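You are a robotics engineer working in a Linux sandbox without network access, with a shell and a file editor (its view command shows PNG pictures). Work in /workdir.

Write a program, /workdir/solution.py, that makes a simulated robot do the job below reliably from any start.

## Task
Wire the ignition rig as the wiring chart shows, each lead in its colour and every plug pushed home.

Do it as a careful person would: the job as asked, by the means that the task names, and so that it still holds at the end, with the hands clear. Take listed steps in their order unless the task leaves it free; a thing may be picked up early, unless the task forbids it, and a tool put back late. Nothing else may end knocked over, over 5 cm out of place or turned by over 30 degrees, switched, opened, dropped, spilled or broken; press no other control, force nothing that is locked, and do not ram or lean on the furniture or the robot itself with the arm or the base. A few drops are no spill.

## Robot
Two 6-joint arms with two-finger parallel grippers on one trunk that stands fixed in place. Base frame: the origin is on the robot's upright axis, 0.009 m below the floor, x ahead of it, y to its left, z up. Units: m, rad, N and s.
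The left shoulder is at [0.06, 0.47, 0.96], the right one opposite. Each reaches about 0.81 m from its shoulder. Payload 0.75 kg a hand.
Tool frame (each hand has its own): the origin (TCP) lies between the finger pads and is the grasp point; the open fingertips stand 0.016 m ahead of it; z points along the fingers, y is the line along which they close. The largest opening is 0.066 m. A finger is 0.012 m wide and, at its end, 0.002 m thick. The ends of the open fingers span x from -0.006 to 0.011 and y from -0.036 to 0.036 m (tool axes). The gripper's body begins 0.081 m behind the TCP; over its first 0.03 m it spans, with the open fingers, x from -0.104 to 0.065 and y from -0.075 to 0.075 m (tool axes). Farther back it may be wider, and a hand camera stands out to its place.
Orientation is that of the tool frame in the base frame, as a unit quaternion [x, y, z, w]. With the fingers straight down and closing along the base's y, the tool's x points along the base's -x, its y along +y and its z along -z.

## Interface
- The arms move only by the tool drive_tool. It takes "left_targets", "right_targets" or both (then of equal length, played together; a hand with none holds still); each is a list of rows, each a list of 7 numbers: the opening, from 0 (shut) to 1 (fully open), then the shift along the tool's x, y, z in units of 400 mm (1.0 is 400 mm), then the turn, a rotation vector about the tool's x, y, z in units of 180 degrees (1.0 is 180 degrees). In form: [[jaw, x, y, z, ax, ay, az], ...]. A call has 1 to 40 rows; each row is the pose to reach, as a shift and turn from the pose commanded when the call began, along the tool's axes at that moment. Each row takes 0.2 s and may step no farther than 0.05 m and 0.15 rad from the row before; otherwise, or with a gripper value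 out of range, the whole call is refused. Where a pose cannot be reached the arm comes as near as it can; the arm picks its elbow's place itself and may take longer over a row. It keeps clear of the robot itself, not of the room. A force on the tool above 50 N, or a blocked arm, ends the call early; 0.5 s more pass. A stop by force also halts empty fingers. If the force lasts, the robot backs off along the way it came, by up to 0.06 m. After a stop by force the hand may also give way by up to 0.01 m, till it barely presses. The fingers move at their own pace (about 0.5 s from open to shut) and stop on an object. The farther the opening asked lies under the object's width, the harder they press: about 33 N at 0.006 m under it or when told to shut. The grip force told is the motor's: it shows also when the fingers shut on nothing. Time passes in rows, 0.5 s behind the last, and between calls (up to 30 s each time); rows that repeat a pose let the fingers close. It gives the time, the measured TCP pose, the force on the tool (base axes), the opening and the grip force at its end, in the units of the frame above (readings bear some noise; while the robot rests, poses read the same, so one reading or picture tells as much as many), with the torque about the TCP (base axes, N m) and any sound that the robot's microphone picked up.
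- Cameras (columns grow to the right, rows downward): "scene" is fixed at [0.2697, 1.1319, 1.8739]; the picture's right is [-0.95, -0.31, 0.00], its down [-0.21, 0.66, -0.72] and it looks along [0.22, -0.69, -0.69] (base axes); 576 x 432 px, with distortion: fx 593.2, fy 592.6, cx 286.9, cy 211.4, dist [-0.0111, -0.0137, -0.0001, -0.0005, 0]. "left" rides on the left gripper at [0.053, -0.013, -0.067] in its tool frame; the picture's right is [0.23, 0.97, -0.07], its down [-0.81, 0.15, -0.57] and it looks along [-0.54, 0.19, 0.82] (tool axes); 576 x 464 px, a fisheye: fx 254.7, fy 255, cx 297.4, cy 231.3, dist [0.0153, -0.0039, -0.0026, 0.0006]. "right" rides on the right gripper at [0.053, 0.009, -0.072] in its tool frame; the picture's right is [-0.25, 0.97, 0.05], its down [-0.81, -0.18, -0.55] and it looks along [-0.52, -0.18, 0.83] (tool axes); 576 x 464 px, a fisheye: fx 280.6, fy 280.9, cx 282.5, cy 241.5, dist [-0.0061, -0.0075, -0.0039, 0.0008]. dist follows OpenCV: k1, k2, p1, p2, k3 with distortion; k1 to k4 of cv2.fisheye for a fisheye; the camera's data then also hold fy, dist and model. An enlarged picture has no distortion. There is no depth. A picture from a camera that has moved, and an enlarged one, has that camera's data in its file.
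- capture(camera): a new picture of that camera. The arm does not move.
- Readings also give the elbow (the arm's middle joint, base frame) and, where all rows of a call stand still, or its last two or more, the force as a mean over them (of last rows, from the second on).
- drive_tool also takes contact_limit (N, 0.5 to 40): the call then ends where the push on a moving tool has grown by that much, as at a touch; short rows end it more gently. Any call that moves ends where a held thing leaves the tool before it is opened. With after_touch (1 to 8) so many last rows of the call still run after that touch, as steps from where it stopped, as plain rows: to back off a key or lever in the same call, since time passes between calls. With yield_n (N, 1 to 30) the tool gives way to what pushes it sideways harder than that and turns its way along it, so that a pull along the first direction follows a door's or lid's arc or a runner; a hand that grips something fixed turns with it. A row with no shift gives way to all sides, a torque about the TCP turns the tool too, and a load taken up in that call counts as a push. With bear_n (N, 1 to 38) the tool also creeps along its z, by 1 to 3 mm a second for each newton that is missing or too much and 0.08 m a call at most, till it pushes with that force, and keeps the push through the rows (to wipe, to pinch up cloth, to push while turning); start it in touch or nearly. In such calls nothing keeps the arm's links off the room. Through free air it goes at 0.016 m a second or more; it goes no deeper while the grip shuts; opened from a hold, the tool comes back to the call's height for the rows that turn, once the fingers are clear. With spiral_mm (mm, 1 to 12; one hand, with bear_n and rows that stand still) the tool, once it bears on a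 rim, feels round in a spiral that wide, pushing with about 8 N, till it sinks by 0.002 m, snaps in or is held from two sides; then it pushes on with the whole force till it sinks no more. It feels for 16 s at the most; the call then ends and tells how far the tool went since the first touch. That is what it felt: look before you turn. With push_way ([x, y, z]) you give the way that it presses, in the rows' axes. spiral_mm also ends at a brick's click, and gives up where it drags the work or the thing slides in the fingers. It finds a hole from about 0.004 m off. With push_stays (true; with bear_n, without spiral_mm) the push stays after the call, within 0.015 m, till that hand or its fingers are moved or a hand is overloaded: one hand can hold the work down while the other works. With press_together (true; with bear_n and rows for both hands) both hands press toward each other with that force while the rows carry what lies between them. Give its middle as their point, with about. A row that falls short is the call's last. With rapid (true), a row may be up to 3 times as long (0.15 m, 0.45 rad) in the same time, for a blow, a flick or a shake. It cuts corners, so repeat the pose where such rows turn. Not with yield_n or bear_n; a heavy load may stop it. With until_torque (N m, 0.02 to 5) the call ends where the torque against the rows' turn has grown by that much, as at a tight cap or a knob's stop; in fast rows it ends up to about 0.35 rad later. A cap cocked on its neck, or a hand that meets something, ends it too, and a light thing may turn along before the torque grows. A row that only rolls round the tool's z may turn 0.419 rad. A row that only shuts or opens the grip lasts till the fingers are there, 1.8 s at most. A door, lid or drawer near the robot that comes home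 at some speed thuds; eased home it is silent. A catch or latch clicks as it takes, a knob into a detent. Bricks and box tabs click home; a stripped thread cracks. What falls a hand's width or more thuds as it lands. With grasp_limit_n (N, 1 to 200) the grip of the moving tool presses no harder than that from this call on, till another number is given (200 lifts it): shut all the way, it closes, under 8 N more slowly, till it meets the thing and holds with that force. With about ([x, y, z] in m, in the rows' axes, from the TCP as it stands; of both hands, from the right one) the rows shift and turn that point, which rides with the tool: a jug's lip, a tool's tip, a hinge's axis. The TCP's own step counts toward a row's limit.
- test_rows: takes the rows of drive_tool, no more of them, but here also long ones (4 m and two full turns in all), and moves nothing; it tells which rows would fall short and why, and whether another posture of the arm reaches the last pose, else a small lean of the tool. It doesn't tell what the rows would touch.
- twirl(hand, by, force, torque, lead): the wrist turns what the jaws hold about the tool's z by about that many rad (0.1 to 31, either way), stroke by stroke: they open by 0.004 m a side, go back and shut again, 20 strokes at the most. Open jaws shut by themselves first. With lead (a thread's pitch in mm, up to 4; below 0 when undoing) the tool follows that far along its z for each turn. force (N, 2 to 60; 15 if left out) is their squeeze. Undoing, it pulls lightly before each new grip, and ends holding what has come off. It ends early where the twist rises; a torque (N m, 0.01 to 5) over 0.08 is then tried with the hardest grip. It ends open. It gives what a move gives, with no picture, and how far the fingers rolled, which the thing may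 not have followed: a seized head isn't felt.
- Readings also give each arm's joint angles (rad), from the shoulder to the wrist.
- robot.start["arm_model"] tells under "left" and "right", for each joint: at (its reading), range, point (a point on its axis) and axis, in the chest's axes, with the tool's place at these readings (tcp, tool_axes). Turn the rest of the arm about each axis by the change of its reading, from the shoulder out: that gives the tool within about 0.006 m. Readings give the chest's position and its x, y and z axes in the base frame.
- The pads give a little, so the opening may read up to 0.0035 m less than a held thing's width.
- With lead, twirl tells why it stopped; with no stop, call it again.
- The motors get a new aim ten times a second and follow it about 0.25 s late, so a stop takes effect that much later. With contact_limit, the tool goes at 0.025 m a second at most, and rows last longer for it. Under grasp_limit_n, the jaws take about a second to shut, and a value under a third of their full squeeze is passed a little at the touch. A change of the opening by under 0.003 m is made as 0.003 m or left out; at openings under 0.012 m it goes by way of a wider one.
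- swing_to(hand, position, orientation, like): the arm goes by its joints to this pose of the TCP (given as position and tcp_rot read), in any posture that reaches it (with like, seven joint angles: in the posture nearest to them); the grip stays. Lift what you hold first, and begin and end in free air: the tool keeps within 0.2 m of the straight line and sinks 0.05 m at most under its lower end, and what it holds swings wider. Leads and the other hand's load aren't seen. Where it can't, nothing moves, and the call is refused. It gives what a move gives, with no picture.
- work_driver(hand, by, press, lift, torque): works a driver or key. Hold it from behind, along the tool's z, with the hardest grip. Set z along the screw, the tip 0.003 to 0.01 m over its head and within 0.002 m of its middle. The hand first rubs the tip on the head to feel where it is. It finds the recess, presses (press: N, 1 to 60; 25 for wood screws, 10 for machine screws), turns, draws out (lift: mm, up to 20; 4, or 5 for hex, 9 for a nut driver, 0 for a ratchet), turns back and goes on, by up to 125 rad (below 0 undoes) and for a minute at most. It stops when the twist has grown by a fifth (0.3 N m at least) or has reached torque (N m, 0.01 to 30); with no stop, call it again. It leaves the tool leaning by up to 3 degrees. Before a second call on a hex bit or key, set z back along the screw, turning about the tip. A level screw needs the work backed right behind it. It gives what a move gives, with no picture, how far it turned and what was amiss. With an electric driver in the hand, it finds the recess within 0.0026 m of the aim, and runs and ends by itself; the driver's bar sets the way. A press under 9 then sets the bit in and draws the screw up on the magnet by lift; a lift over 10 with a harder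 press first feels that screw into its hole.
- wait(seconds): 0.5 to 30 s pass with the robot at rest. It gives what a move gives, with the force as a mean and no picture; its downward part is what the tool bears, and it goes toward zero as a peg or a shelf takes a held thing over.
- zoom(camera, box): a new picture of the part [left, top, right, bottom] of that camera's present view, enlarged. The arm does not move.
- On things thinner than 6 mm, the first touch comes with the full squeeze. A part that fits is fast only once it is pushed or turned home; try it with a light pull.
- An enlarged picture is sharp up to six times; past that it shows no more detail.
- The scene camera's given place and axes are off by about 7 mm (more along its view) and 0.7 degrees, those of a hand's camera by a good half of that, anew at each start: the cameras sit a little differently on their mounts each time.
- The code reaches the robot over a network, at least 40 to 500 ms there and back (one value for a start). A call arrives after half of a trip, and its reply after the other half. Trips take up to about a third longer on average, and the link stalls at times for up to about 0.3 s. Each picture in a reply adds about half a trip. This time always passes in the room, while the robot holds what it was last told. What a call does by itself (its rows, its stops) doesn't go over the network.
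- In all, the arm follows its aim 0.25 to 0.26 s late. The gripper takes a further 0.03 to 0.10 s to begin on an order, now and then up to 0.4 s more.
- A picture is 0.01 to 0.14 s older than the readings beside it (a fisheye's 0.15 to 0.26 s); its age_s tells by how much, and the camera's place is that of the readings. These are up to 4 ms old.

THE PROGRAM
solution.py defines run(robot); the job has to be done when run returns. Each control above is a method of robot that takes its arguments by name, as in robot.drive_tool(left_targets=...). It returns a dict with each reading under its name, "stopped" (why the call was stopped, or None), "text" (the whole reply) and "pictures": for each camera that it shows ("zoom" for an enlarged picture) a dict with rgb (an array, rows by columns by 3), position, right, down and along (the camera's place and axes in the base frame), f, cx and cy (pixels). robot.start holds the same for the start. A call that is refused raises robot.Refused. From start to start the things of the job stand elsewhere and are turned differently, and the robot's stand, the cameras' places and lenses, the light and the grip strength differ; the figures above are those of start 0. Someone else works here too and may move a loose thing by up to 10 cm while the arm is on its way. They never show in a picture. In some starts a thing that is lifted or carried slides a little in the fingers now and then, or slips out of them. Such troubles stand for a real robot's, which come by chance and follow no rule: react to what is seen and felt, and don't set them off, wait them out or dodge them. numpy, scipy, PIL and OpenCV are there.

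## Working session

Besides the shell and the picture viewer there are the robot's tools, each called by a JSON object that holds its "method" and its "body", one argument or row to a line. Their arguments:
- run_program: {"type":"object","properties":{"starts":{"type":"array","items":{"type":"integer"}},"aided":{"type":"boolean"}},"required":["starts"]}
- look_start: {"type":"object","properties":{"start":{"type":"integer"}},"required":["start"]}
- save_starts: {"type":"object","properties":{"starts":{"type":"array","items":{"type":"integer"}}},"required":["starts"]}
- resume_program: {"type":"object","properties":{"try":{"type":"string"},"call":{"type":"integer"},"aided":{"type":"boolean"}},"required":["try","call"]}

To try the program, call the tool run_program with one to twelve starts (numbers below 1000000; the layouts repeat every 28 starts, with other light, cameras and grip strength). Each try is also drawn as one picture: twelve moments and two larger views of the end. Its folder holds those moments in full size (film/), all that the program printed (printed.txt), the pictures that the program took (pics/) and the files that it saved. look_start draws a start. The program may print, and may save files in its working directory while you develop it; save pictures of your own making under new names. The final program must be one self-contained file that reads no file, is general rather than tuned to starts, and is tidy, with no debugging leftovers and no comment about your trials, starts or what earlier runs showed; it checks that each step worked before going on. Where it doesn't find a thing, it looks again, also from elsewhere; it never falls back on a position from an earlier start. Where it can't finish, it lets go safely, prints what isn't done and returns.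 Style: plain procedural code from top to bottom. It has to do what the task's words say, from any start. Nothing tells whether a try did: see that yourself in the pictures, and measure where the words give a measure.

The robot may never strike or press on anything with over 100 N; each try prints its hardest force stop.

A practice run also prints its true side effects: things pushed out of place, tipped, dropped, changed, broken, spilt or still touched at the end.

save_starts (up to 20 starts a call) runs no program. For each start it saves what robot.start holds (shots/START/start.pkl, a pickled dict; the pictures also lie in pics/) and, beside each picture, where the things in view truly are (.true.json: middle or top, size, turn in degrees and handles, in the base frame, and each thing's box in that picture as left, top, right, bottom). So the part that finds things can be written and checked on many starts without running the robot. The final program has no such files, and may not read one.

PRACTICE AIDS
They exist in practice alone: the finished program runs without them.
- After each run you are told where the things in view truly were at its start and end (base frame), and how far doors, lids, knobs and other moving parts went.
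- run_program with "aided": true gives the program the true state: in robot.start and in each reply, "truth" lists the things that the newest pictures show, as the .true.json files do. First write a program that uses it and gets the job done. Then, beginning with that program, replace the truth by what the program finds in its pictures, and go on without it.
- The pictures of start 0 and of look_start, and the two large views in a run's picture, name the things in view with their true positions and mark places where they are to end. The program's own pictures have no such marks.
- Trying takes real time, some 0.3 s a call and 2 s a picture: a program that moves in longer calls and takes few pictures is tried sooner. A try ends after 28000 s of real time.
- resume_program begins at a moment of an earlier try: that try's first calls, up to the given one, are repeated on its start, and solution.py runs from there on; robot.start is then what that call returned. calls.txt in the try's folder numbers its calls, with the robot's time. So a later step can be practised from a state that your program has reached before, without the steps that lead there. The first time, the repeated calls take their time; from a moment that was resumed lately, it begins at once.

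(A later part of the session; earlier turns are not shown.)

```bash
cd /workdir && cat src/10_head.py src/20_arm.py
```

```text
"""Wire the ignition rig as its chart shows.

The rig is found with the hand cameras and serves as the target on which both arms are calibrated.
Each lead is lifted by one plug, the other hand takes the plug that hangs down, and both plugs are
then steered into their sockets by sight and pushed home.
"""
import cv2
import numpy as np
from scipy.spatial.transform import Rotation

HANDS = ("left", "right")
OTHER = {"left": "right", "right": "left"}
SIDE = {"left": 1.0, "right": -1.0}
UP = np.array([0.0, 0.0, 1.0])

job = {}   # what is known of the rig and of the work done so far
arms = {}  # for each hand: its joints, its last command, its calibration and what it holds


class Trouble(Exception):
    """A step did not work."""


# ---------------------------------------------------------------- geometry

def unit(v):
    v = np.asarray(v, float)
    return v / np.maximum(np.linalg.norm(v, axis=-1, keepdims=True), 1e-12)


def length(v):
    return np.linalg.norm(v, axis=-1)


def angle_between(a, b):
    return np.arccos(np.clip(np.sum(unit(a) * unit(b), axis=-1), -1, 1))


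def about(axis, angle):
    """Rotation matrices about x, y or z (0, 1 or 2)."""
    angle = np.asarray(angle, float)
    i, j = (axis + 1) % 3, (axis + 2) % 3
    R = np.zeros(angle.shape + (3, 3))
    R[..., axis, axis] = 1
    R[..., i, i] = R[..., j, j] = np.cos(angle)
    R[..., j, i] = np.sin(angle)
    R[..., i, j] = -np.sin(angle)
    return R


def rotation(vector):
    return Rotation.from_rotvec(vector).as_matrix()


def turn_of(R):
    return Rotation.from_matrix(R).as_rotvec()


def turn_onto(a, b):
    """The least rotation that takes direction a to direction b."""
    return rotation(unit(np.cross(a, b)) * angle_between(a, b))


def axes(z, x):
    """Rotation matrices with this z axis and the x axis as near to x as it can be."""
    z = unit(z)
    y = unit(np.cross(z, x))
    return np.stack(np.broadcast_arrays(np.cross(y, z), y, z), axis=-1)


def pose(R, p):
    T = np.zeros(np.broadcast_shapes(np.shape(R)[:-2], np.shape(p)[:-1]) + (4, 4))
    T[..., :3, :3] = R
    T[..., :3, 3] = p
    T[..., 3, 3] = 1
    return T


def shifted(T, by):
    return pose(T[..., :3, :3], T[..., :3, 3] + by)


def nudged(T, d):
    """The pose T moved by the shift d[:3] and the turn d[3:] in its own axes."""
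    return T @ pose(rotation(d[..., 3:]), d[..., :3])


def gap(A, B):
    """The nudge that takes pose A to pose B."""
    D = np.linalg.inv(A) @ B
    turn = turn_of(D[..., :3, :3].reshape(-1, 3, 3)).reshape(D.shape[:-2] + (3,))
    return np.concatenate([D[..., :3, 3], turn], axis=-1)


def placed(T, points):
    """Points given in the frame or frames T."""
    points = np.asarray(points, float)
    if points.ndim == 1:
        return T[..., :3, :3] @ points + T[..., :3, 3]
    return points @ np.swapaxes(T[..., :3, :3], -1, -2) + T[..., None, :3, 3]


def heading(angle):
    return about(2, angle)[..., 0]


def slopes(function, x, step):
    """A function's value and its derivatives by each part of x."""
    value = function(x)
    return value, np.stack([(function(x + d) - value) / step for d in np.eye(len(x)) * step], axis=-1)


# ---------------------------------------------------------------- the arms' kinematics

UPPER_ARM, FOREARM, HAND_LENGTH, ARM_BEND = 0.30584, 0.3, 0.19975, 0.19596
JOINTS = [0, 1, 3, 4, 5, 6]  # the readings' third joint is fixed


def chain(hand, q):
    """Elbow, wrist and tool pose at the joint angles q."""
    q = np.asarray(q, float)
    spin = -SIDE[hand]
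    waist = about(2, spin * q[..., 0])
    elbow = arms[hand]["shoulder"] + (waist @ about(1, q[..., 1] + ARM_BEND))[..., 2] * UPPER_ARM
    fore = waist @ about(1, q[..., 1] + q[..., 2])
    wrist = elbow + fore[..., 2] * FOREARM
    R = fore @ about(2, spin * q[..., 3]) @ about(1, q[..., 4]) @ about(2, spin * q[..., 5])
    return elbow, wrist, pose(R, wrist + R[..., 2] * HAND_LENGTH)


def lean_of(hand, errors):
    """How the whole arm leans about its shoulder."""
    R = rotation([errors[6], errors[7], 0])
    return pose(R, arms[hand]["shoulder"] - R @ arms[hand]["shoulder"])


def tool_pose(hand, q=None, errors=None):
    """Where the tool truly is at the joint readings q."""
    q = arms[hand]["q"] if q is None else q
    errors = arms[hand]["errors"] if errors is None else errors
    return lean_of(hand, errors) @ chain(hand, q + errors[:6])[2]


def mount_of(hand, errors=None):
    """The camera's true pose in the tool frame."""
    errors = arms[hand]["errors"] if errors is None else errors
    return nudged(arms[hand]["mount"], errors[8:])


def reach_for(hand, target, end):
    """The first three true joint angles that bring a point of the forearm's frame to the target."""
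    target = target - arms[hand]["shoulder"]
    out = np.sqrt(np.maximum(target[..., 0] ** 2 + target[..., 1] ** 2 - end[..., 1] ** 2, 1e-4))
    waist = np.arctan2(target[..., 1], target[..., 0]) - np.arctan2(end[..., 1], out)
    link = np.hypot(end[..., 0], end[..., 2])
    far = np.minimum(np.hypot(out, target[..., 2]), UPPER_ARM + link - 0.002)
    slope = np.arctan2(out, target[..., 2])
    upper = slope - np.arccos(np.clip((UPPER_ARM ** 2 + far ** 2 - link ** 2) / (2 * UPPER_ARM * far), -1, 1))
    fore = slope + np.arccos(np.clip((link ** 2 + far ** 2 - UPPER_ARM ** 2) / (2 * link * far), -1, 1))
    fore = fore - np.arctan2(end[..., 0], end[..., 2])
    return np.stack([-SIDE[hand] * waist, upper - ARM_BEND, fore - upper + ARM_BEND], axis=-1)


def joints_for(hand, T):
    """The joint readings at which the tool truly has the pose T."""
    errors = arms[hand]["errors"]
    spin = -SIDE[hand]
    T = np.linalg.inv(lean_of(hand, errors)) @ T
    q = reach_for(hand, T[..., :3, 3] - HAND_LENGTH * T[..., :3, 2], UP * FOREARM)
    M = np.swapaxes(about(2, spin * q[..., 0]) @ about(1, q[..., 1] + q[..., 2]), -1, -2) @ T[..., :3, :3]
    wrist = np.stack([spin * np.arctan2(M[..., 1, 2], M[..., 0, 2]), np.arccos(np.clip(M[..., 2, 2], -1, 1)),
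                      spin * np.arctan2(M[..., 2, 1], -M[..., 2, 0])], axis=-1)
    return np.concatenate([q, wrist], axis=-1) - errors[:6]


def ease_of(hand, q):
    """How far (rad) a posture is from the joints' limits, a stretched arm and a straight wrist."""
    low, high = arms[hand]["range"].T
    ease = np.minimum(q - low, high - q).min(axis=-1) - 0.08
    return np.minimum(ease, np.minimum(q[..., 4] - 0.25, q[..., 2] - 0.42))


def way_between(hand, q0, q1, share):
    """Postures at these shares of the way: the TCP goes straight while the wrist's joints turn evenly."""
    errors = arms[hand]["errors"]
    share = np.asarray(share)[:, None]
    q = q0 + (q1 - q0) * share + errors[:6]
    start, end = chain(hand, np.array([q0, q1]) + errors[:6])[2][:, :3, 3]
    tcp = UP * FOREARM + (about(2, -SIDE[hand] * q[:, 3]) @ about(1, q[:, 4]))[..., 2] * HAND_LENGTH
    q[:, :3] = reach_for(hand, start + (end - start) * share, tcp)
    return np.clip(q - errors[:6], *(arms[hand]["range"] + [0.05, -0.05]).T)


def joint_effects(hand, q):
    """The tool's shift and turn in base axes for each joint's turn (6 by 6)."""
    T = tool_pose(hand, q)
    local = gap(T, tool_pose(hand, q + np.eye(6) * 1e-5)).T / 1e-5
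    return np.vstack([T[:3, :3] @ local[:3], T[:3, :3] @ local[3:]])


def sag_and_friction(hand, q):
    """How far (rad) each command has to lead its joint against the arm's weight and against friction."""
    elbow, wrist, T = chain(hand, q)
    out = heading(-SIDE[hand] * q[0])
    palm = wrist + T[:3, :3] @ [-0.012, 0, 0.09]
    fore = 0.38 * elbow + 0.62 * wrist
    on_elbow = (7.2 * (fore - elbow) + 7.8 * (palm - elbow)) @ out
    on_shoulder = on_elbow + 20.5 * (elbow - arms[hand]["shoulder"]) @ out
    on_roll = SIDE[hand] * 7.8 * unit(wrist - elbow) @ np.cross(palm - wrist, UP)
    sag = np.array([0, -2.7 * on_shoulder, -3.0 * on_elbow, -13 * on_roll, 0, 0])
    friction = np.array([4, 1.55 * abs(on_shoulder), 2.3 * abs(on_elbow), 3.5, 1.5, 4.5])
    return sag / 1000, friction / 1000


# ---------------------------------------------------------------- moving

JAW_SPAN = 0.066


def read_pose(reply, hand):
    return pose(Rotation.from_quat(reply[hand + "_tcp_rot"]).as_matrix(), reply[hand + "_position"])


def take_readings(reply):
    """Keep a reply's readings; the joint angles are sharpened with the tool's pose."""
    weights = 1 / np.array([0.00012] * 3 + [0.0015] * 3)
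    for hand in HANDS:
        q = np.array(reply[hand + "_joint angles"])[JOINTS]
        T = chain(hand, q)[2]
        J = gap(T, chain(hand, q + np.eye(6) * 1e-5)[2]).T / 1e-5 * weights[:, None]
        q += np.linalg.solve(J.T @ J + np.eye(6) / 0.0007 ** 2, J.T @ (gap(T, read_pose(reply, hand)) * weights))
        arms[hand].update(q=q, opening=reply[hand + "_opening"], force=np.array(reply[hand + "_wrist_force"]))
    job["heard"] = str(reply.get("heard", ""))
    return reply


def wait(seconds):
    return take_readings(job["robot"].wait(seconds=seconds))


def swing(hand, q):
    """Send the arm to a posture by an absolute order, so that its command is known from here on."""
    T = chain(hand, q)[2]
    take_readings(job["robot"].swing_to(
        hand=hand, position=T[:3, 3].tolist(), orientation=Rotation.from_matrix(T[:3, :3]).as_quat().tolist(),
        like=np.insert(q, 2, 0).tolist()))
    arms[hand].update(command=q, going=np.zeros(6))


def send(commands, **options):
    """Play lists of joint commands, for one hand or both, as rows."""
    rows = {}
    for hand, postures in commands.items():
        arm = arms[hand]
        steps = gap(chain(hand, arm["command"])[2], chain(hand, postures)[2]) / ([0.4] * 3 + [np.pi] * 3)
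        rows[hand + "_targets"] = [[min(arm["jaw"] / JAW_SPAN, 1.0), *step] for step in steps.tolist()]
    reply = take_readings(job["robot"].drive_tool(**rows, **options))
    for hand, postures in commands.items():
        arms[hand]["command"] = np.array(postures[-1])
    if reply["stopped"]:
        for hand in commands:
            swing(hand, arms[hand]["q"] + sag_and_friction(hand, arms[hand]["q"])[0])
        raise Trouble("the arm was stopped: %s" % reply["stopped"])
    for hand in HANDS:
        if arms[hand]["holds"] and arms[hand]["opening"] < 0.001:
            arms[hand]["holds"] = None
            raise Trouble("a plug has left the %s hand" % hand)


def led(hand, way):
    """The commands under which the soft joints follow a way."""
    arm = arms[hand]
    commands = []
    for before, q in zip([arm["q"], *way], way):
        arm["going"] = np.clip(arm["going"] + (q - before) / 0.0008, -1, 1)
        sag, friction = sag_and_friction(hand, q)
        commands.append(q + sag + arm["trim"][0] + (friction + arm["trim"][1]) * arm["going"])
    return commands


def move(goals, pace=1.0):
    """Take one hand or both to these postures, starting and ending gently."""
    starts = {hand: arms[hand]["q"] for hand in goals}
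    count = 1
    for hand, goal in goals.items():
        T = chain(hand, way_between(hand, starts[hand], goal, np.linspace(0, 1, 21)))[2]
        steps = gap(T[:-1], T[1:]) * 20
        need = max(length(steps[:, :3]).max() / 0.022, length(steps[:, 3:]).max() / 0.075) / pace
        count = max(count, int(np.ceil(max(need, 2 * np.sqrt(need)))))
    legs = int(np.ceil(count / 40))
    t = np.linspace(0, 1, int(np.ceil(count / legs)) + 1)[1:]
    for leg in range(legs):
        share = (leg + t * t * (3 - 2 * t)) / legs
        send({hand: led(hand, way_between(hand, starts[hand], goal, share)) for hand, goal in goals.items()})
    for hand, goal in goals.items():
        arm = arms[hand]
        if length(gap(tool_pose(hand), tool_pose(hand, goal))[:3]) > 0.02:
            swing(hand, arm["q"] + sag_and_friction(hand, arm["q"])[0])
            raise Trouble("the %s arm fell short" % hand)
        short = np.clip(goal - arm["q"], -0.006, 0.006)
        arm["trim"] = np.clip(arm["trim"] * 0.97 + [0.25 * short, 0.2 * short * arm["going"]], -0.007, 0.007)


def move_to(hand, T, within=None, pace=1.0):
    """Take the tool to a pose; with a tolerance, correct until the readings are that near."""
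    q = joints_for(hand, T)
    if ease_of(hand, q) < -0.06:
        raise Trouble("a pose is out of the %s arm's reach" % hand)
    for _ in range(5):
        move({hand: q}, pace)
        if within is None or length(tool_pose(hand)[:3, 3] - T[:3, 3]) < within:
            break


def set_jaw(hand, opening, **options):
    arms[hand]["jaw"] = opening
    send({hand: [arms[hand]["command"]] * 2}, **options)
```

```bash
cd /workdir && cat src/30_pictures.py && cut -c1-200 src/40_rig.py
```

```text
# ---------------------------------------------------------------- pictures

def given_pose(picture):
    R = np.stack([picture["right"], picture["down"], picture["along"]], axis=1)
    return pose(Rotation.from_matrix(R).as_matrix(), picture["position"])


def look(hand, target, spread):
    """An undistorted picture toward a point; spread is the tangent of half the picture's angle."""
    lens = arms[hand]["lens"]
    camera = tool_pose(hand) @ mount_of(hand)
    ahead = placed(np.linalg.inv(camera), target)
    middle = ahead[:2] / max(ahead[2], 0.5 * length(ahead))
    size = np.array(lens["rgb"].shape[1::-1])
    half = np.full(2, spread * 0.7)
    centre = unit(middle) * np.arctan(length(middle))
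    for _ in range(20):  # the box in the fisheye whose corners span the wanted square
        corners = centre + half * np.array([[-1, -1], [-1, 1], [1, -1], [1, 1]])
        flat = unit(corners) * np.tan(np.minimum(length(corners), 1.2))[:, None]
        half = half * (2 * spread / np.ptp(flat, axis=0)) ** 0.4
        centre = centre + 0.25 * (middle - (flat.min(axis=0) + flat.max(axis=0)) / 2)
    low = np.clip((centre - half) * lens["f"] + [lens["cx"], lens["cy"]], 0, size - 40)
    high = np.clip((centre + half) * lens["f"] + [lens["cx"], lens["cy"]], low + 40, size)
    picture = job["robot"].zoom(camera=hand, box=[int(v) for v in (*low, *high)])["pictures"]["zoom"]
    return prepared(dict(rgb=picture["rgb"], f=picture["f"], centre=np.array([picture["cx"], picture["cy"]]) - 0.3,
                         pose=camera, hand=hand, q=arms[hand]["q"],
                         hands=[(np.linalg.inv(tool_pose(h)) @ camera, arms[h]["opening"]) for h in HANDS]))


def prepared(view):
    """Add the smoothed picture and its edge field (edge strength times the doubled edge angle)."""
    view["smooth"] = cv2.GaussianBlur(view["rgb"].astype(np.float32), (0, 0), 0.7)
    gx, gy = (cv2.Sobel(view["smooth"], -1, *order, scale=0.125) for order in ((1, 0), (0, 1)))
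    xx, yy, xy = (gx * gx).sum(axis=2), (gy * gy).sum(axis=2), (gx * gy).sum(axis=2)
    strength = np.sqrt(xx + yy)
    view["field"] = np.dstack([xx - yy, 2 * xy]) / (strength * (strength + 12) + 1e-6)[..., None]
    return view


def pixels(view, points, camera=None):
    local = placed(np.linalg.inv(view["pose"] if camera is None else camera), points)
    return local[..., :2] / np.maximum(local[..., 2:], 1e-3) * view["f"] + view["centre"]


def inside(view, uv, margin=2):
    return np.all((uv > margin) & (uv < np.array(view["rgb"].shape[1::-1]) - 1 - margin), axis=-1)


def sample(image, uv, border=cv2.BORDER_REPLICATE):
    return cv2.remap(image, np.clip(uv, -3e4, 3e4).astype(np.float32), None, cv2.INTER_LINEAR, borderMode=border)


def outline(view, points, tangents):
    """The pixels of points on an edge and the edge's normals in the picture."""
    uv = pixels(view, points)
    along = unit(pixels(view, points + tangents * 1e-5) - uv)
    return uv, along[:, ::-1] * [1, -1]


def outline_scores(view, uv, normals, reach):
    """How well an outline meets edges for each shift up to reach (columns, rows)."""
    ru, rv = reach
    field = cv2.split(cv2.copyMakeBorder(view["field"], rv, rv, ru, ru, cv2.BORDER_CONSTANT))
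    scores = np.zeros((2 * rv + 1, 2 * ru + 1), np.float32)
    for (u, v), (a, b) in zip(np.rint(uv).astype(int), normals):
        for part, share in zip(field, (a * a - b * b, 2 * a * b)):
            cv2.scaleAdd(part[v:v + 2 * rv + 1, u:u + 2 * ru + 1], share, scores, scores)
    return scores / len(uv)


def peaks(scores, least, count, apart=5):
    """Columns and rows of the highest local maxima."""
    rows, columns = np.nonzero((scores >= cv2.dilate(scores, np.ones((apart, apart)))) & (scores > least))
    best = np.argsort(-scores[rows, columns])[:count]
    return np.stack([columns[best], rows[best]], axis=1)


def edges_near(view, uv, normals, reach):
    """The offset along each normal to the clearest edge within reach, and that edge's strength."""
    t = np.arange(-np.ceil(2 * reach) - 2, np.ceil(2 * reach) + 3) / 2
    colours = cv2.remap(view["smooth"], (uv[:, None] + normals[:, None] * t[:, None]).astype(np.float32), None,
                        cv2.INTER_CUBIC, borderMode=cv2.BORDER_REPLICATE)
    change = colours[:, 2:] - colours[:, :-2]
    slope = length(2 * change - change.mean(axis=2, keepdims=True))
    middle = slope[:, 1:-1] * (slope[:, 1:-1] >= np.maximum(slope[:, :-2], slope[:, 2:]))
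    at = (middle / (middle + 15) * (1 - 0.4 * (t[2:-2] / reach) ** 2)).argmax(axis=1) + 1
    before, top, after = (slope[np.arange(len(uv)), at + k] for k in (-1, 0, 1))
    between = np.clip(0.5 * (before - after) / np.minimum(before - 2 * top + after, -1e-3), -1, 1)
    return t[at + 1] + between * 0.5, top * (top >= np.maximum(before, after))


def outline_shift(view, uv, normals):
    """The small shift that lays a closed outline on its edges, and how well it then fits."""
    shift = np.zeros(3)
    A = np.column_stack([normals, np.ones(len(uv))])
    for reach, slack in ((2, 1.5), (1.5, 0.7), (1.5, 0.4)):
        offset, strength = edges_near(view, uv + shift[:2] + normals * shift[2], normals, reach)
        weight = np.minimum(strength / 12, 1) / np.hypot(1, offset / slack)
        B = A.T * weight ** 2
        shift += np.linalg.solve(B @ A + np.eye(3) * 0.1, B @ offset)
    return shift[:2], weight.mean()


# ---------------------------------------------------------------- the rig
# The rig's frame lies on the bench under the middle of the row of cylinders, with x away from the
# distributor and y toward cylinder 1. Its measures are those of a rig of size 1.

SOCKETS = {name: np.array(place) / 1000 for name, place in {
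    "cylinder 1": (0, 132, 108), "cylinder 2": (0, 44, 108), "cylinder 3": (0, -44, 108),
    "cylinder 4": (0, -132, 108), "far left tower": (-126.4, -24.1, 132), "far right tower": (-126.4, -68.1, 132),
    "near left tower": (-170.4, -24.1, 132), "near right tower": (-170.4, -68.1, 132),
    "centre tower": (-148.4, -46.1, 138.1), "coil tower": (-136.2, 71.6, 142.2), "coil plus": (-162.8, 94.1, 133),
    "coil minus": (-162.8, 49.1, 133), "feed": (-148.3, 158.6, 88), "points": (-148.3, -117.7, 88)}.items()}
WIRING = [("red", "cylinder 1", "far left tower"), ("red", "cylinder 2", "near left tower"),
          ("red", "cylinder 3", "far right tower"), ("red", "cylinder 4", "near right tower"),
          ("blue", "coil tower", "centre tower"), ("green", "points", "coil minus"), ("yellow", "feed", "coil plus")]
HOLES = {"long": 0.0063, "short": 0.0043, "bullet": 0.003}


def plug_for(socket):
    return "long" if "cylinder" in socket else "short" if "tower" in socket else "bullet"


def lead_of(socket):
    """The colour of a socket's lead, and the socket at its other end."""
    return next((colour, b if socket == a else a) for colour, a, b in WIRING if socket in (a, b))


def ring(radius, count=32):
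    out = heading(np.arange(count) * 2 * np.pi / count)
    return out * radius, np.cross(UP, out)


def polygon(corners, count):
    sides = np.roll(corners, -1, axis=0) - corners
    share = (np.arange(count)[:, None] + 1) / (count + 1)
    return (corners[:, None] + sides[:, None] * share).reshape(-1, 3), np.repeat(unit(sides), count, axis=0)


def oblong(a, b):
    return polygon(np.array([[a, b, 0], [-a, b, 0], [-a, -b, 0], [a, -b, 0]]), 8)


# Flat marks by which the rig is seen: name, middle, outline and how exact (m) each is.
MARKS = [(name, place, ring(HOLES[plug_for(name)]), 0.0001) for name, place in SOCKETS.items()]
MARKS += [("label", (0, 0.1627 - 0.088 * k, 0.104), oblong(0.0131, 0.0101), 0.0001) for k in range(4)]
MARKS += [("label", (-0.1463, -0.0123, 0.1136), oblong(0.0068, 0.0054), 0.0001),
          ("label", (-0.181, 0.1586, 0.0726), oblong(0.0071, 0.0202), 0.0001)]
MARKS += [("bolt", (x, y, 0.0227), polygon(ring(0.006, 6)[0], 4), 0.0007) for x in (-0.0744, -0.2003)
          for y in (-0.1903, 0.1903)]
MARKS += [("bolt", (x, 0.082 * k, 0.1144), polygon(ring(0.005, 6)[0], 4), 0.0007) for x in (-0.046, 0.046)
          for k in range(-2, 3)]

JOINT_PLAY = np.array([0.014, 0.002, 0.002, 0.004, 0.004, 0.004])
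ERROR_SPREAD = np.array([0.02] * 3 + [0.06] * 3 + [0.005] * 2 + [0.004] * 3 + [0.007] * 3)
RIG_SPREAD = np.array([0.02, 0.02, 0.015, 0.05, 0.05])


def rig_frame(rig=None):
    x, y, z, yaw, size = job["rig"] if rig is None else rig
    return pose(about(2, yaw) * size, [x, y, z])


def on_rig(points):
    return placed(rig_frame(), points)


def bench():
    return job["rig"][2]


def size():
    return job["rig"][4]


def camera_spread(view):
    """The covariance of a calibrated camera's pose."""
    hand, q = view["hand"], view["q"]
    J = gap(tool_pose(hand, q) @ mount_of(hand), tool_pose(hand, q + np.diag(JOINT_PLAY) * 0.01) @ mount_of(hand))
    return J.T @ J * 1e4 + np.diag([0.0007] * 3 + [0.001] * 3) ** 2


def find_marks(view, spread):
    """Candidates for the marks in view: place, pixel, score, exactness (px) and the mark's number."""
    found = []
    for number, (name, middle, (points, tangents), exact) in enumerate(MARKS):
        place = on_rig(middle)
        sight = place - view["pose"][:3, 3]
        if name in job["plugged"] or unit(sight)[2] > -0.2 or unit(sight) @ view["pose"][:3, 2] < 0.3:
            continue
        uv, normals = outline(view, on_rig(points + middle), tangents @ rig_frame()[:3, :3].T)
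        if not inside(view, uv).all() or np.ptp(uv, axis=0).max() < 7:
            continue
        pixel, J = slopes(lambda d: pixels(view, place, nudged(view["pose"], d)), np.zeros(6), 1e-5)
        reach = np.clip(2.5 * np.sqrt(np.diag(J @ spread @ J.T)) + 3, 0, 150).astype(int)
        scores = outline_scores(view, uv, normals, reach)
        for peak in peaks(scores, 0.25, 3 if reach.max() > 8 else 1):
            shift, fit = outline_shift(view, uv + peak - reach, normals)
            if fit > 0.45:
                found.append((place, pixel + peak - reach + shift, scores[peak[1], peak[0]],
                              np.hypot(0.3, exact * view["f"] / length(sight)), number))
    return [np.array(column) for column in zip(*found)]


def agreeing_marks(misses, J, scores, exact, numbers, spread):
    """The best set of candidates that one camera pose explains, gathered greedily from several seeds."""
    best, best_gain = [], 0
    noise = np.eye(2) * exact[:, None, None] ** 2
    for seed in np.argsort(-scores)[:12]:
        d, P, chosen, total = np.zeros(6), spread, [], 0
        while True:
            S = J @ P @ np.swapaxes(J, 1, 2) + noise
            miss = misses - J @ d
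            unlikely = np.einsum("ni,nij,nj->n", miss, np.linalg.inv(S), miss)
            gain = 16 * scores - 0.5 * unlikely - 0.5 * np.log(np.linalg.det(S))
            gain[np.isin(numbers, numbers[chosen]) | (unlikely > 12)] = -99
            k = gain.argmax() if chosen else seed
            if chosen and gain[k] < 0:
                break
            K = P @ J[k].T @ np.linalg.inv(S[k])
            d, P, total = d + K @ miss[k], P - K @ J[k] @ P, total + gain[k]
            chosen.append(k)
        if total > best_gain:
            best, best_gain = chosen, total
    return best


def locate(view, spread=None):
    """Correct a view's camera pose by the rig's marks; gives the names of the marks that were used."""
    spread = camera_spread(view) if spread is None else spread
    start, search = view["pose"], spread
    for slack in (2.5, 0.5):
        candidates = find_marks(view, search)
        if candidates:
            places, uv, scores, exact, numbers = candidates
            expected, J = slopes(lambda d: pixels(view, places, nudged(view["pose"], d)), np.zeros(6), 1e-5)
            chosen = agreeing_marks(uv - expected, J, scores, exact + slack, numbers, search)
        if not candidates or not chosen:
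            view["pose"] = start
            return []
        d = gap(start, view["pose"])
        for _ in range(5):
            expected, J = slopes(lambda d: pixels(view, places[chosen], nudged(start, d)), d, 1e-5)
            miss = uv[chosen] - expected
            weight = 1 / (exact[chosen] ** 2 + np.minimum(length(miss), 6) ** 2 / 3)
            sureness = np.einsum("n,nia,nib->ab", weight, J, J)
            search = np.linalg.inv(sureness + np.linalg.inv(spread))
            d = d + search @ (np.einsum("n,nia,ni->a", weight, J, miss) - np.linalg.solve(spread, d))
        view.update(pose=nudged(start, d), sureness=sureness)
        search = np.linalg.inv(sureness / 25 + np.linalg.inv(spread))
    return [MARKS[k][0] for k in numbers[chosen]]


def spot_rig(view):
    """The rig's rough place and turn, from its two blue covers."""
    cell = 0.004
    X, Y = np.meshgrid(np.arange(0.25, 0.95, cell), np.arange(-0.5, 0.5, cell), indexing="ij")
    colour = sample(view["smooth"], pixels(view, np.dstack([X, Y, X * 0 + bench() + 0.105])), cv2.BORDER_CONSTANT)
    blue = np.clip((colour[..., 2] - colour[..., 0]) / (colour.sum(axis=2) + 60), -0.02, 0.15)
    u, v = np.mgrid[-60:61, -60:61] * cell
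    found = []
    for yaw in np.radians(np.arange(-60, 61, 2)):
        x, y = np.abs(u * np.cos(yaw) + v * np.sin(yaw)), np.abs(v * np.cos(yaw) - u * np.sin(yaw))
        covers, around = (x > 0.03) & (x < 0.06) & (y < 0.167), (x < 0.09) & (y < 0.2)
        scores = cv2.filter2D(blue, -1, (covers - around * covers.sum() / around.sum()).astype(np.float32))
        found.append((scores.max(), X.flat[scores.argmax()], Y.flat[scores.argmax()], yaw))
    _, x, y, yaw = max(found)
    return np.array([x, y, bench(), yaw, 1.0])


def camera_on_rig(hand, q, unknowns):
    """The camera's pose in the frame of a rig of size 1, for the unknowns of the calibration."""
    errors = unknowns[5:19] if hand == "left" else unknowns[19:]
    T = np.linalg.inv(rig_frame(unknowns[:5])) @ tool_pose(hand, q, errors) @ mount_of(hand, errors)
    return pose(T[..., :3, :3] * unknowns[4], T[..., :3, 3])


def calibrate(view):
    """Add a view of the rig to the fit of the rig's place and size and of both arms' errors."""
    hand = view["hand"]
    x = np.concatenate([job["rig"], arms["left"]["errors"], arms["right"]["errors"]])
    expected, before = camera_on_rig(hand, view["q"], x), view["pose"]
    _, J = slopes(lambda x: gap(expected, camera_on_rig(hand, view["q"], x)), x, 1e-6)
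    if len(locate(view, camera_spread(view) + 1.5 * J @ job["doubt"] @ J.T)) < 10:
        return False
    noise = camera_spread(view) / 4 + np.linalg.inv(view["sureness"])
    job["sightings"].append((hand, view["q"], nudged(expected, gap(before, view["pose"]) / ([size()] * 3 + [1] * 3)),
                             np.linalg.inv(np.linalg.cholesky(noise))))
    groups = [(h, *map(np.array, zip(*[s[1:] for s in job["sightings"] if s[0] == h])))
              for h in HANDS if any(s[0] == h for s in job["sightings"])]

    def misses(x):
        return np.concatenate([np.einsum("nij,nj->ni", W, gap(seen, camera_on_rig(h, q, x)))
                               for h, q, seen, W in groups])

    prior = 1 / np.concatenate([RIG_SPREAD, ERROR_SPREAD, ERROR_SPREAD]) ** 2
    for round_ in range(4):
        miss, J = slopes(misses, x, 1e-6)
        weight = 1 / (1 + (length(miss) / 4) ** 2 * (round_ > 0))
        job["doubt"] = np.linalg.inv(np.einsum("n,nia,nib->ab", weight, J, J) + np.diag(prior))
        x = x - job["doubt"] @ (np.einsum("n,nia,ni->a", weight, J, miss) + prior * (x - np.pad(job["spotted"], (0, 28))))
    job["rig"], arms["left"]["errors"], arms["right"]["errors"] = x[:5], x[5:19], x[19:]
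    return True
```

```bash
cd /workdir && cat src/50_plugs.py src/60_setup.py
```

```text
# ---------------------------------------------------------------- seeing plugs
# A plug's frame has its origin at the tip of the pin and its z axis pointing out of the pin.

PLUGS = {kind: dict(zip(("pin", "pin radius", "length", "radius", "end radius"), np.array(measures) / 1000))
         for kind, measures in {"long": (27.65, 5.87, 60.45, 11.65, 4.75), "short": (14.25, 3.77, 49.3, 9.0, 4.8),
                                "bullet": (12.2, 2.5, 41.1, 8.15, 3.25)}.items()}
PADS = np.array([0.0025, 0, 0.004])  # the middle of the pads in the tool frame
TINTS = {"black": (0.02, 0.07), "red": (0.75, 0.05), "blue": (-0.3, -0.33), "yellow": (0.22, 0.85),
         "green": (-0.5, 0.5), "wood": (0.13, 0.37)}  # the logarithms of red / green and of green / blue


def measure(kind, name):
    return PLUGS[kind][name] * size()


def profile(kind):
    """The corners of a plug's outline: how far each lies behind the tip, and its radius."""
    pin, pin_radius, end, radius, end_radius = PLUGS[kind].values()
    grooves = [(pin + 0.0042 + 0.00255 * k, radius - 0.00062 * (k % 2)) for k in range(7)]
    return size() * np.array([(0, 0), (1e-6, pin_radius / 2), (0.00205, pin_radius), (pin, pin_radius),
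                              (pin + 1e-6, radius - 0.0007), (pin + 0.001, radius), *grooves, (end - 0.0081, radius),
                              (end, end_radius), (end + 1e-6, end_radius - 0.0013), (end + 1e-5, end_radius - 0.0013)])


def silhouette(kind, eye, step):
    """Points and tangents of a plug's outline as seen from eye, all in the plug's frame."""
    back, radius = profile(kind).T
    away, toward = np.hypot(eye[0], eye[1]), np.arctan2(eye[1], eye[0])
    flare = np.diff(radius) / np.diff(back)
    limb = (radius[:-1] - flare * (back[:-1] + eye[2])) / away  # a face is seen where cos(angle) > limb
    at = np.arange(step / 2, back[-1], step)
    face = np.searchsorted(back, at) - 1
    at, face = (np.tile(v[np.abs(limb[face]) < 1], 2) for v in (at, face))
    out = heading(toward + np.arccos(limb[face]) * np.repeat([1, -1], len(at) // 2))
    points = [out * np.interp(at, back, radius)[:, None] - UP * at[:, None]]
    tangents = [out * flare[face, None] - UP]
    for k in range(1, len(back) - 1):
        angle = np.linspace(-np.pi, np.pi, int(2 * np.pi * radius[k] / step) + 4, endpoint=False)
        seen_before, seen_after = np.cos(angle) > limb[k - 1], np.cos(angle) > limb[k]
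        rim = (seen_before != seen_after) & (flare[k] < flare[k - 1])
        if max(abs(flare[k - 1]), abs(flare[k])) < 100:
            rim &= np.abs(np.cos(angle)) < 0.6
        out = heading(toward + angle[rim | (seen_before & seen_after & (flare[k] - flare[k - 1] > 100))])
        points.append(out * radius[k] - UP * back[k])
        tangents.append(np.cross(UP, out))
    points, tangents = np.vstack(points), np.vstack(tangents)
    ray = points[:, None] + unit(eye - points)[:, None] * np.arange(0.001, 0.03, 0.001)[:, None]
    room = length(ray[..., :2]) - np.interp(-ray[..., 2], back, radius, left=0)
    seen = room.min(axis=1) > -0.00005
    return points[seen], tangents[seen]


def behind_fingers(view, points):
    """Which points the fingers of either hand hide in a view."""
    hidden = np.zeros(len(points), bool)
    for camera, opening in view["hands"]:
        rays = placed(camera @ np.linalg.inv(view["pose"]), points) - camera[:3, 3]
        for pad in (opening / 2 + 0.0005, -opening / 2 - 0.0005):
            share = (pad - camera[1, 3]) / (rays[:, 1] + 1e-12)
            x, _, z = (camera[:3, 3] + rays * share[:, None]).T
            hidden |= (share > 0) & (share < 1) & (np.abs(z + 0.03) < 0.047) & (np.abs(x - 0.002) < 0.016 - 0.37 * z)
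    return hidden


def sunk(points):
    """Which points lie within a socket."""
    offsets = points[:, None] - on_rig(np.array(list(SOCKETS.values())))
    return np.any((length(offsets[..., :2]) < 0.0075) & (offsets[..., 2] < 0.001), axis=1)


def plug_outline(view, kind, T, step):
    points, tangents = silhouette(kind, placed(np.linalg.inv(T), view["pose"][:3, 3]), step)
    uv, normals = outline(view, placed(T, points), tangents @ T[:3, :3].T)
    keep = inside(view, uv) & ~behind_fingers(view, placed(T, points)) & ~sunk(placed(T, points))
    return points[keep], uv[keep], normals[keep]


def fit_plug(view, kind, T, spread, reach=0.003, expected=None):
    """Lay a plug's outline on the edges in a view; gives its pose and the share of the outline that fits."""
    expected = T if expected is None else expected
    prior = np.linalg.inv(spread)
    for round_, narrowing in enumerate((1, 1, 0.8, 0.6, 0.45, 0.3, 0.2, 0.1, 0, 0)):
        per_metre = view["f"] / length(T[:3, 3] - view["pose"][:3, 3])
        points, uv, normals = plug_outline(view, kind, T, np.clip(2 / per_metre, 0.0006, 0.0012))
        if len(uv) < 30:
            return T, 0.0
        if round_ == 0:
            span = max(int(reach * per_metre), 2)
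            scores = cv2.GaussianBlur(outline_scores(view, uv, normals, [span] * 2), (0, 0), min(reach, 0.005) * per_metre / 8)
            offset, weight = normals @ (np.array(cv2.minMaxLoc(scores)[3]) - span), 1 / span
        else:
            span = max(min(reach, 0.003) * narrowing * per_metre, 2)
            offset, strength = edges_near(view, uv, normals, span)
            weight = np.minimum(strength / 8, 1) / (1 + (offset / (0.5 * span)) ** 2) ** 2 / (0.5 * span) ** 2
        _, J = slopes(lambda d: np.sum(pixels(view, placed(nudged(T, d), points)) * normals, axis=1), np.zeros(6), 1e-6)
        T = nudged(T, np.linalg.solve(prior + (J.T * weight) @ J, prior @ gap(T, expected) + (J.T * weight) @ offset))
    return T, np.mean((np.abs(offset) < 0.6 + 0.0001 * per_metre) * np.clip(strength / 4 - 0.5, 0, 1))


def spread_of(T, shift, turn):
    """The covariance of a pose, in its own axes, from spreads along and about the base's axes."""
    R = np.kron(np.eye(2), T[:3, :3])
    return R.T @ np.diag(np.concatenate([np.broadcast_to(shift, 3), np.broadcast_to(turn, 3)]) ** 2) @ R


def tint_at(view, T, behind):
    """The name of the colour on a plug's axis, at some distances behind its tip."""
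    rgb = sample(view["smooth"], pixels(view, placed(T, -UP * np.reshape(behind, (-1, 1))))[None])[0]
    tint = np.median(-np.diff(np.log(rgb + 3), axis=1), axis=0)
    return min(TINTS, key=lambda name: length(tint - TINTS[name]))


def colour_of(view, kind, T):
    """The colour of a plug's lead, or None if the colours are not those of such a plug."""
    end = measure(kind, "length")
    body = tint_at(view, T, np.linspace(measure(kind, "pin") + 0.005, end - 0.008, 7))
    if kind == "bullet":
        return body if body in ("yellow", "green") else None
    lead = tint_at(view, T, end + np.linspace(0.004, 0.011, 5))
    return lead if body == "black" and lead in (("red", "blue") if kind == "short" else ("red",)) else None


def turned_view(view, R, f):
    """The same picture as a camera with the axes R and the focal length f would have taken it."""
    rays = np.array([[*((np.array(corner) * view["rgb"].shape[1::-1] - view["centre"]) / view["f"]), 1]
                     for corner in ((0, 0), (0, 1), (1, 0), (1, 1))]) @ view["pose"][:3, :3].T @ R
    corners = np.clip(rays[:, :2] / np.maximum(rays[:, 2:], 0.01), -1.3, 1.3) * f
    columns, rows = np.maximum(np.ptp(corners, axis=0).astype(int), 100)
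    grid = np.dstack([*np.meshgrid(np.arange(columns), np.arange(rows)), np.full((rows, columns), f)])
    uv = pixels(view, (grid + [*corners.min(axis=0), 0]) @ R.T + view["pose"][:3, 3])
    rgb = sample(cv2.GaussianBlur(view["rgb"], (0, 0), 0.45 * view["f"] / f), uv)
    turned = prepared(dict(rgb=rgb, f=f, centre=-corners.min(axis=0), pose=pose(R, view["pose"][:3, 3])))
    turned["field"] *= inside(view, uv)[..., None]
    return turned


def likely_plugs(flat, kind, guesses, count):
    """Slide each guessed pose across a view; gives the poses whose outlines meet the most edges."""
    found = []
    for T in guesses:
        points, tangents = silhouette(kind, placed(np.linalg.inv(T), flat["pose"][:3, 3]), 0.002)
        uv, normals = outline(flat, placed(T, points), tangents @ T[:3, :3].T)
        reach = np.array(flat["rgb"].shape[1::-1]) // 2
        middle = np.rint(uv.mean(axis=0))
        if not inside(flat, uv - middle + reach).all():
            continue
        scores = outline_scores(flat, uv - middle + reach, normals, reach)
        depth = placed(np.linalg.inv(flat["pose"]), placed(T, points.mean(axis=0)))[2]
        for peak in peaks(scores, 0.15, 12, 9):
            found.append((scores[peak[1], peak[0]], peak,
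                          shifted(T, flat["pose"][:3, :2] @ (peak - middle) * depth / flat["f"])))
    chosen = []
    for _, peak, T in sorted(found, key=lambda item: -item[0]):
        if len(chosen) < count and sum(length(peak - other) < 10 for other, _ in chosen) < 3 and colour_of(flat, kind, T):
            chosen.append((peak, T))
    return [T for _, T in chosen]


def grip_point(plug):
    return placed(plug["pose"], -UP * (measure(plug["kind"], "pin") + measure(plug["kind"], "length") - 0.004) / 2)


def distinct(plugs):
    """The best of each group of sightings of one plug."""
    kept = []
    for plug in sorted(plugs, key=lambda plug: -plug["fit"]):
        if all(length(grip_point(plug) - grip_point(other)) > 0.016 for other in kept):
            kept.append(plug)
    return kept


def plugs_on_bench(view, kinds):
    """The plugs that lie on the bench in a view from above."""
    eye = view["pose"][:3, 3]
    flat = turned_view(view, axes(-UP, view["pose"][:3, 0]), (eye[2] - bench()) / 0.0015)
    plugs = []
    for kind in kinds:
        below = np.array([eye[0], eye[1], bench() + measure(kind, "radius") - 0.001])
        guesses = [pose(axes(way, UP), below + way * 0.025) for way in heading(np.radians(np.arange(0, 360, 9)))]
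        for T in likely_plugs(flat, kind, guesses, 14):
            T, fit = fit_plug(view, kind, T, spread_of(T, (0.01, 0.01, 0.005), (0.08, 0.08, 0.2)), 0.004)
            if fit > 0.55 and colour_of(view, kind, T):
                plugs.append(dict(kind=kind, colour=colour_of(view, kind, T), pose=T, fit=fit))
    return distinct(plugs)


def plug_in_air(view, kind, colour, near):
    """The plug that hangs near a place, or None."""
    eye = view["pose"][:3, 3]
    R = axes((near - eye) * [1, 1, 0], UP)
    flat = turned_view(view, R, min((near - eye) @ R[:, 2] / 0.0014, view["f"]))
    ways = [unit(R @ [-1, aside, away]) for aside in np.tan(np.radians(np.arange(-50, 51, 10))) for away in (-0.5, 0, 0.5)]
    guesses = [pose(axes(way, R[:, 2]), eye + (near - eye) * 1.13 ** k + way * 0.025) for way in ways for k in range(-4, 4)]
    plugs = []
    for T in likely_plugs(flat, kind, guesses, 12):
        T, fit = fit_plug(view, kind, T, spread_of(T, 0.03, 0.3))
        if fit > 0.55 and colour_of(view, kind, T) == colour and not in_socket(T) and T[2, 3] > bench() + 0.05:
            plugs.append(dict(kind=kind, colour=colour, pose=T, fit=fit))
    return max(plugs, key=lambda plug: plug["fit"], default=None)


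def seat_of(socket):
    """The pose of a plug that is home in a socket."""
    return pose(axes(-UP, [1, 0, 0]), on_rig(SOCKETS[socket]) - UP * measure(plug_for(socket), "pin"))


def in_socket(T):
    return any(length(T[:3, 3] - seat_of(socket)[:3, 3]) < 0.03 for socket in job["plugged"])


def pivoted(T, point, axis, angles):
    R = rotation(np.outer(angles, axis))
    return pose(R, point - R @ point) @ T


def best_fit(views, kind, starts, spread, reach):
    """Fit a plug from one start after another, the expected pose first, until it fits well."""
    best = starts[0], 0.0
    for start in starts:
        for view in views:
            T, fit = fit_plug(view, kind, start, spread, reach, starts[0])
            if fit > 0.4:
                T, fit = fit_plug(view, kind, T, spread, 0.001, starts[0])
            miss = gap(starts[0], T)
            fit -= 0.003 * miss @ np.linalg.solve(spread, miss)
            if fit > best[1]:
                best = T, fit
        if best[1] > 0.78:
            break
    return best


def fit_free(view, kind, T, reach):
    """Fit a plug that nothing holds, from several leans and distances, which one view tells least well."""
    middle = placed(T, -UP * 0.025)
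    sight = unit(middle - view["pose"][:3, 3])
    starts = [shifted(leaning, sight * farther) for farther in (0, -0.6 * reach, 0.6 * reach)
              for leaning in pivoted(T, middle, unit(np.cross(T[:3, 2], sight)), (0, -0.12, 0.12))]
    return best_fit([view], kind, starts, spread_of(T, reach, 0.2), reach)


def fit_held(view, hand, T, play, pivot):
    """Fit the plug in a hand, which may have squeezed it narrower and let it slide and pivot between the pads."""
    tool = tool_pose(hand)
    squeezed = dict(view, pose=tool @ np.diag([1, 1 / 0.94, 1, 1]) @ np.linalg.inv(tool) @ view["pose"])
    starts = pivoted(T, placed(tool, PADS), tool[:3, 1], pivot * np.array([0, -0.6, 0.6, -1.2, 1.2, -2, 2]))
    spread = spread_of(np.linalg.inv(tool) @ T, play, (0.03, pivot, 0.03))
    return best_fit([squeezed, view], arms[hand]["holds"]["kind"], starts, spread, 1.5 * np.max(play))


# ---------------------------------------------------------------- getting ready

def gaze(hand, eye, target, back):
    """The tool pose whose camera stands at eye and sees the target past the fingertips."""
    R = axes(np.asarray(target) - eye, back) @ about(1, 0.2)
    return pose(R, eye - R @ mount_of(hand)[:3, 3])


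def rest_posture(hand):
    return joints_for(hand, pose(axes(-UP, [-1, 0, 0]), [0.33, 0.42 * SIDE[hand], 1.1]))


def begin(robot):
    """Take over both arms from where they start."""
    start = robot.start
    job.clear()
    job.update(robot=robot, rig=np.array([0.55, 0, 0.74, 0, 1]), plugged=[], sightings=[], sockets=[], lying=[],
               leads=np.zeros((0, 3)), setbacks=0, chance=np.random.default_rng(0),
               doubt=np.diag(np.concatenate([RIG_SPREAD, ERROR_SPREAD, ERROR_SPREAD]) ** 2))
    for hand in HANDS:
        model, lens = start["arm_model"][hand], start["pictures"][hand]
        arms[hand] = dict(shoulder=np.round(np.add(start["chest position"], model["point"][1]), 3), lens=lens,
                          range=np.array(model["range"])[JOINTS], errors=np.zeros(14), trim=np.zeros((2, 6)),
                          jaw=JAW_SPAN, holds=None)
    take_readings(start)
    for hand in HANDS:
        arms[hand]["mount"] = np.linalg.inv(tool_pose(hand)) @ given_pose(arms[hand]["lens"])
    for hand in HANDS:
        swing(hand, rest_posture(hand))


def find_rig():
    """Look over the bench, from several places if need be, until the rig is recognised."""
    for hand, eye in (("left", (0.33, 0.1, 1.17)), ("right", (0.33, -0.1, 1.17)), ("left", (0.42, 0.25, 1.2)),
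                      ("right", (0.42, -0.25, 1.2))):
        target = np.array([0.52, eye[1] / 3, 0.85])
        move({OTHER[hand]: rest_posture(OTHER[hand])})
        move_to(hand, gaze(hand, np.array(eye), target, [-1, 0, 0]))
        view = look(hand, target, 1.0)
        job["rig"] = job["spotted"] = spot_rig(view)
        if calibrate(view):
            return
    raise Trouble("the rig was not found")


def calibrate_arm(hand):
    """Look at the rig with the wrist turned in many ways."""
    s = SIDE[hand]
    move({OTHER[hand]: rest_posture(OTHER[hand])})
    good = 0
    for x, y, z, back in ((0.3, 0.05, 1.08, 2.2), (0.22, 0.15, 1.02, 3.3), (0.32, 0.3, 1.05, 3.2),
                          (0.45, 0.33, 1.1, 1.6), (0.53, 0.2, 1.12, 0.9), (0.45, 0.1, 1.14, 0.4),
                          (0.4, 0.1, 1.12, 2.0), (0.36, 0.1, 1.1, 4.0), (0.27, 0.2, 1.12, 2.6),
                          (0.4, 0.25, 1.15, 2.4), (0.25, 0.0, 1.1, 3.0), (0.48, 0.25, 1.15, 1.3)):
        target = on_rig([-0.09, 0.02 * s, 0.1])
        T = gaze(hand, np.array([x, y * s + target[1] / 2, z]), target, heading(back * s))
        if good < 8 and ease_of(hand, joints_for(hand, T)) > 0:
            move_to(hand, T)
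            good += calibrate(look(hand, target, 0.75))
    if good < 4:
        raise Trouble("the %s arm could not be calibrated" % hand)
```

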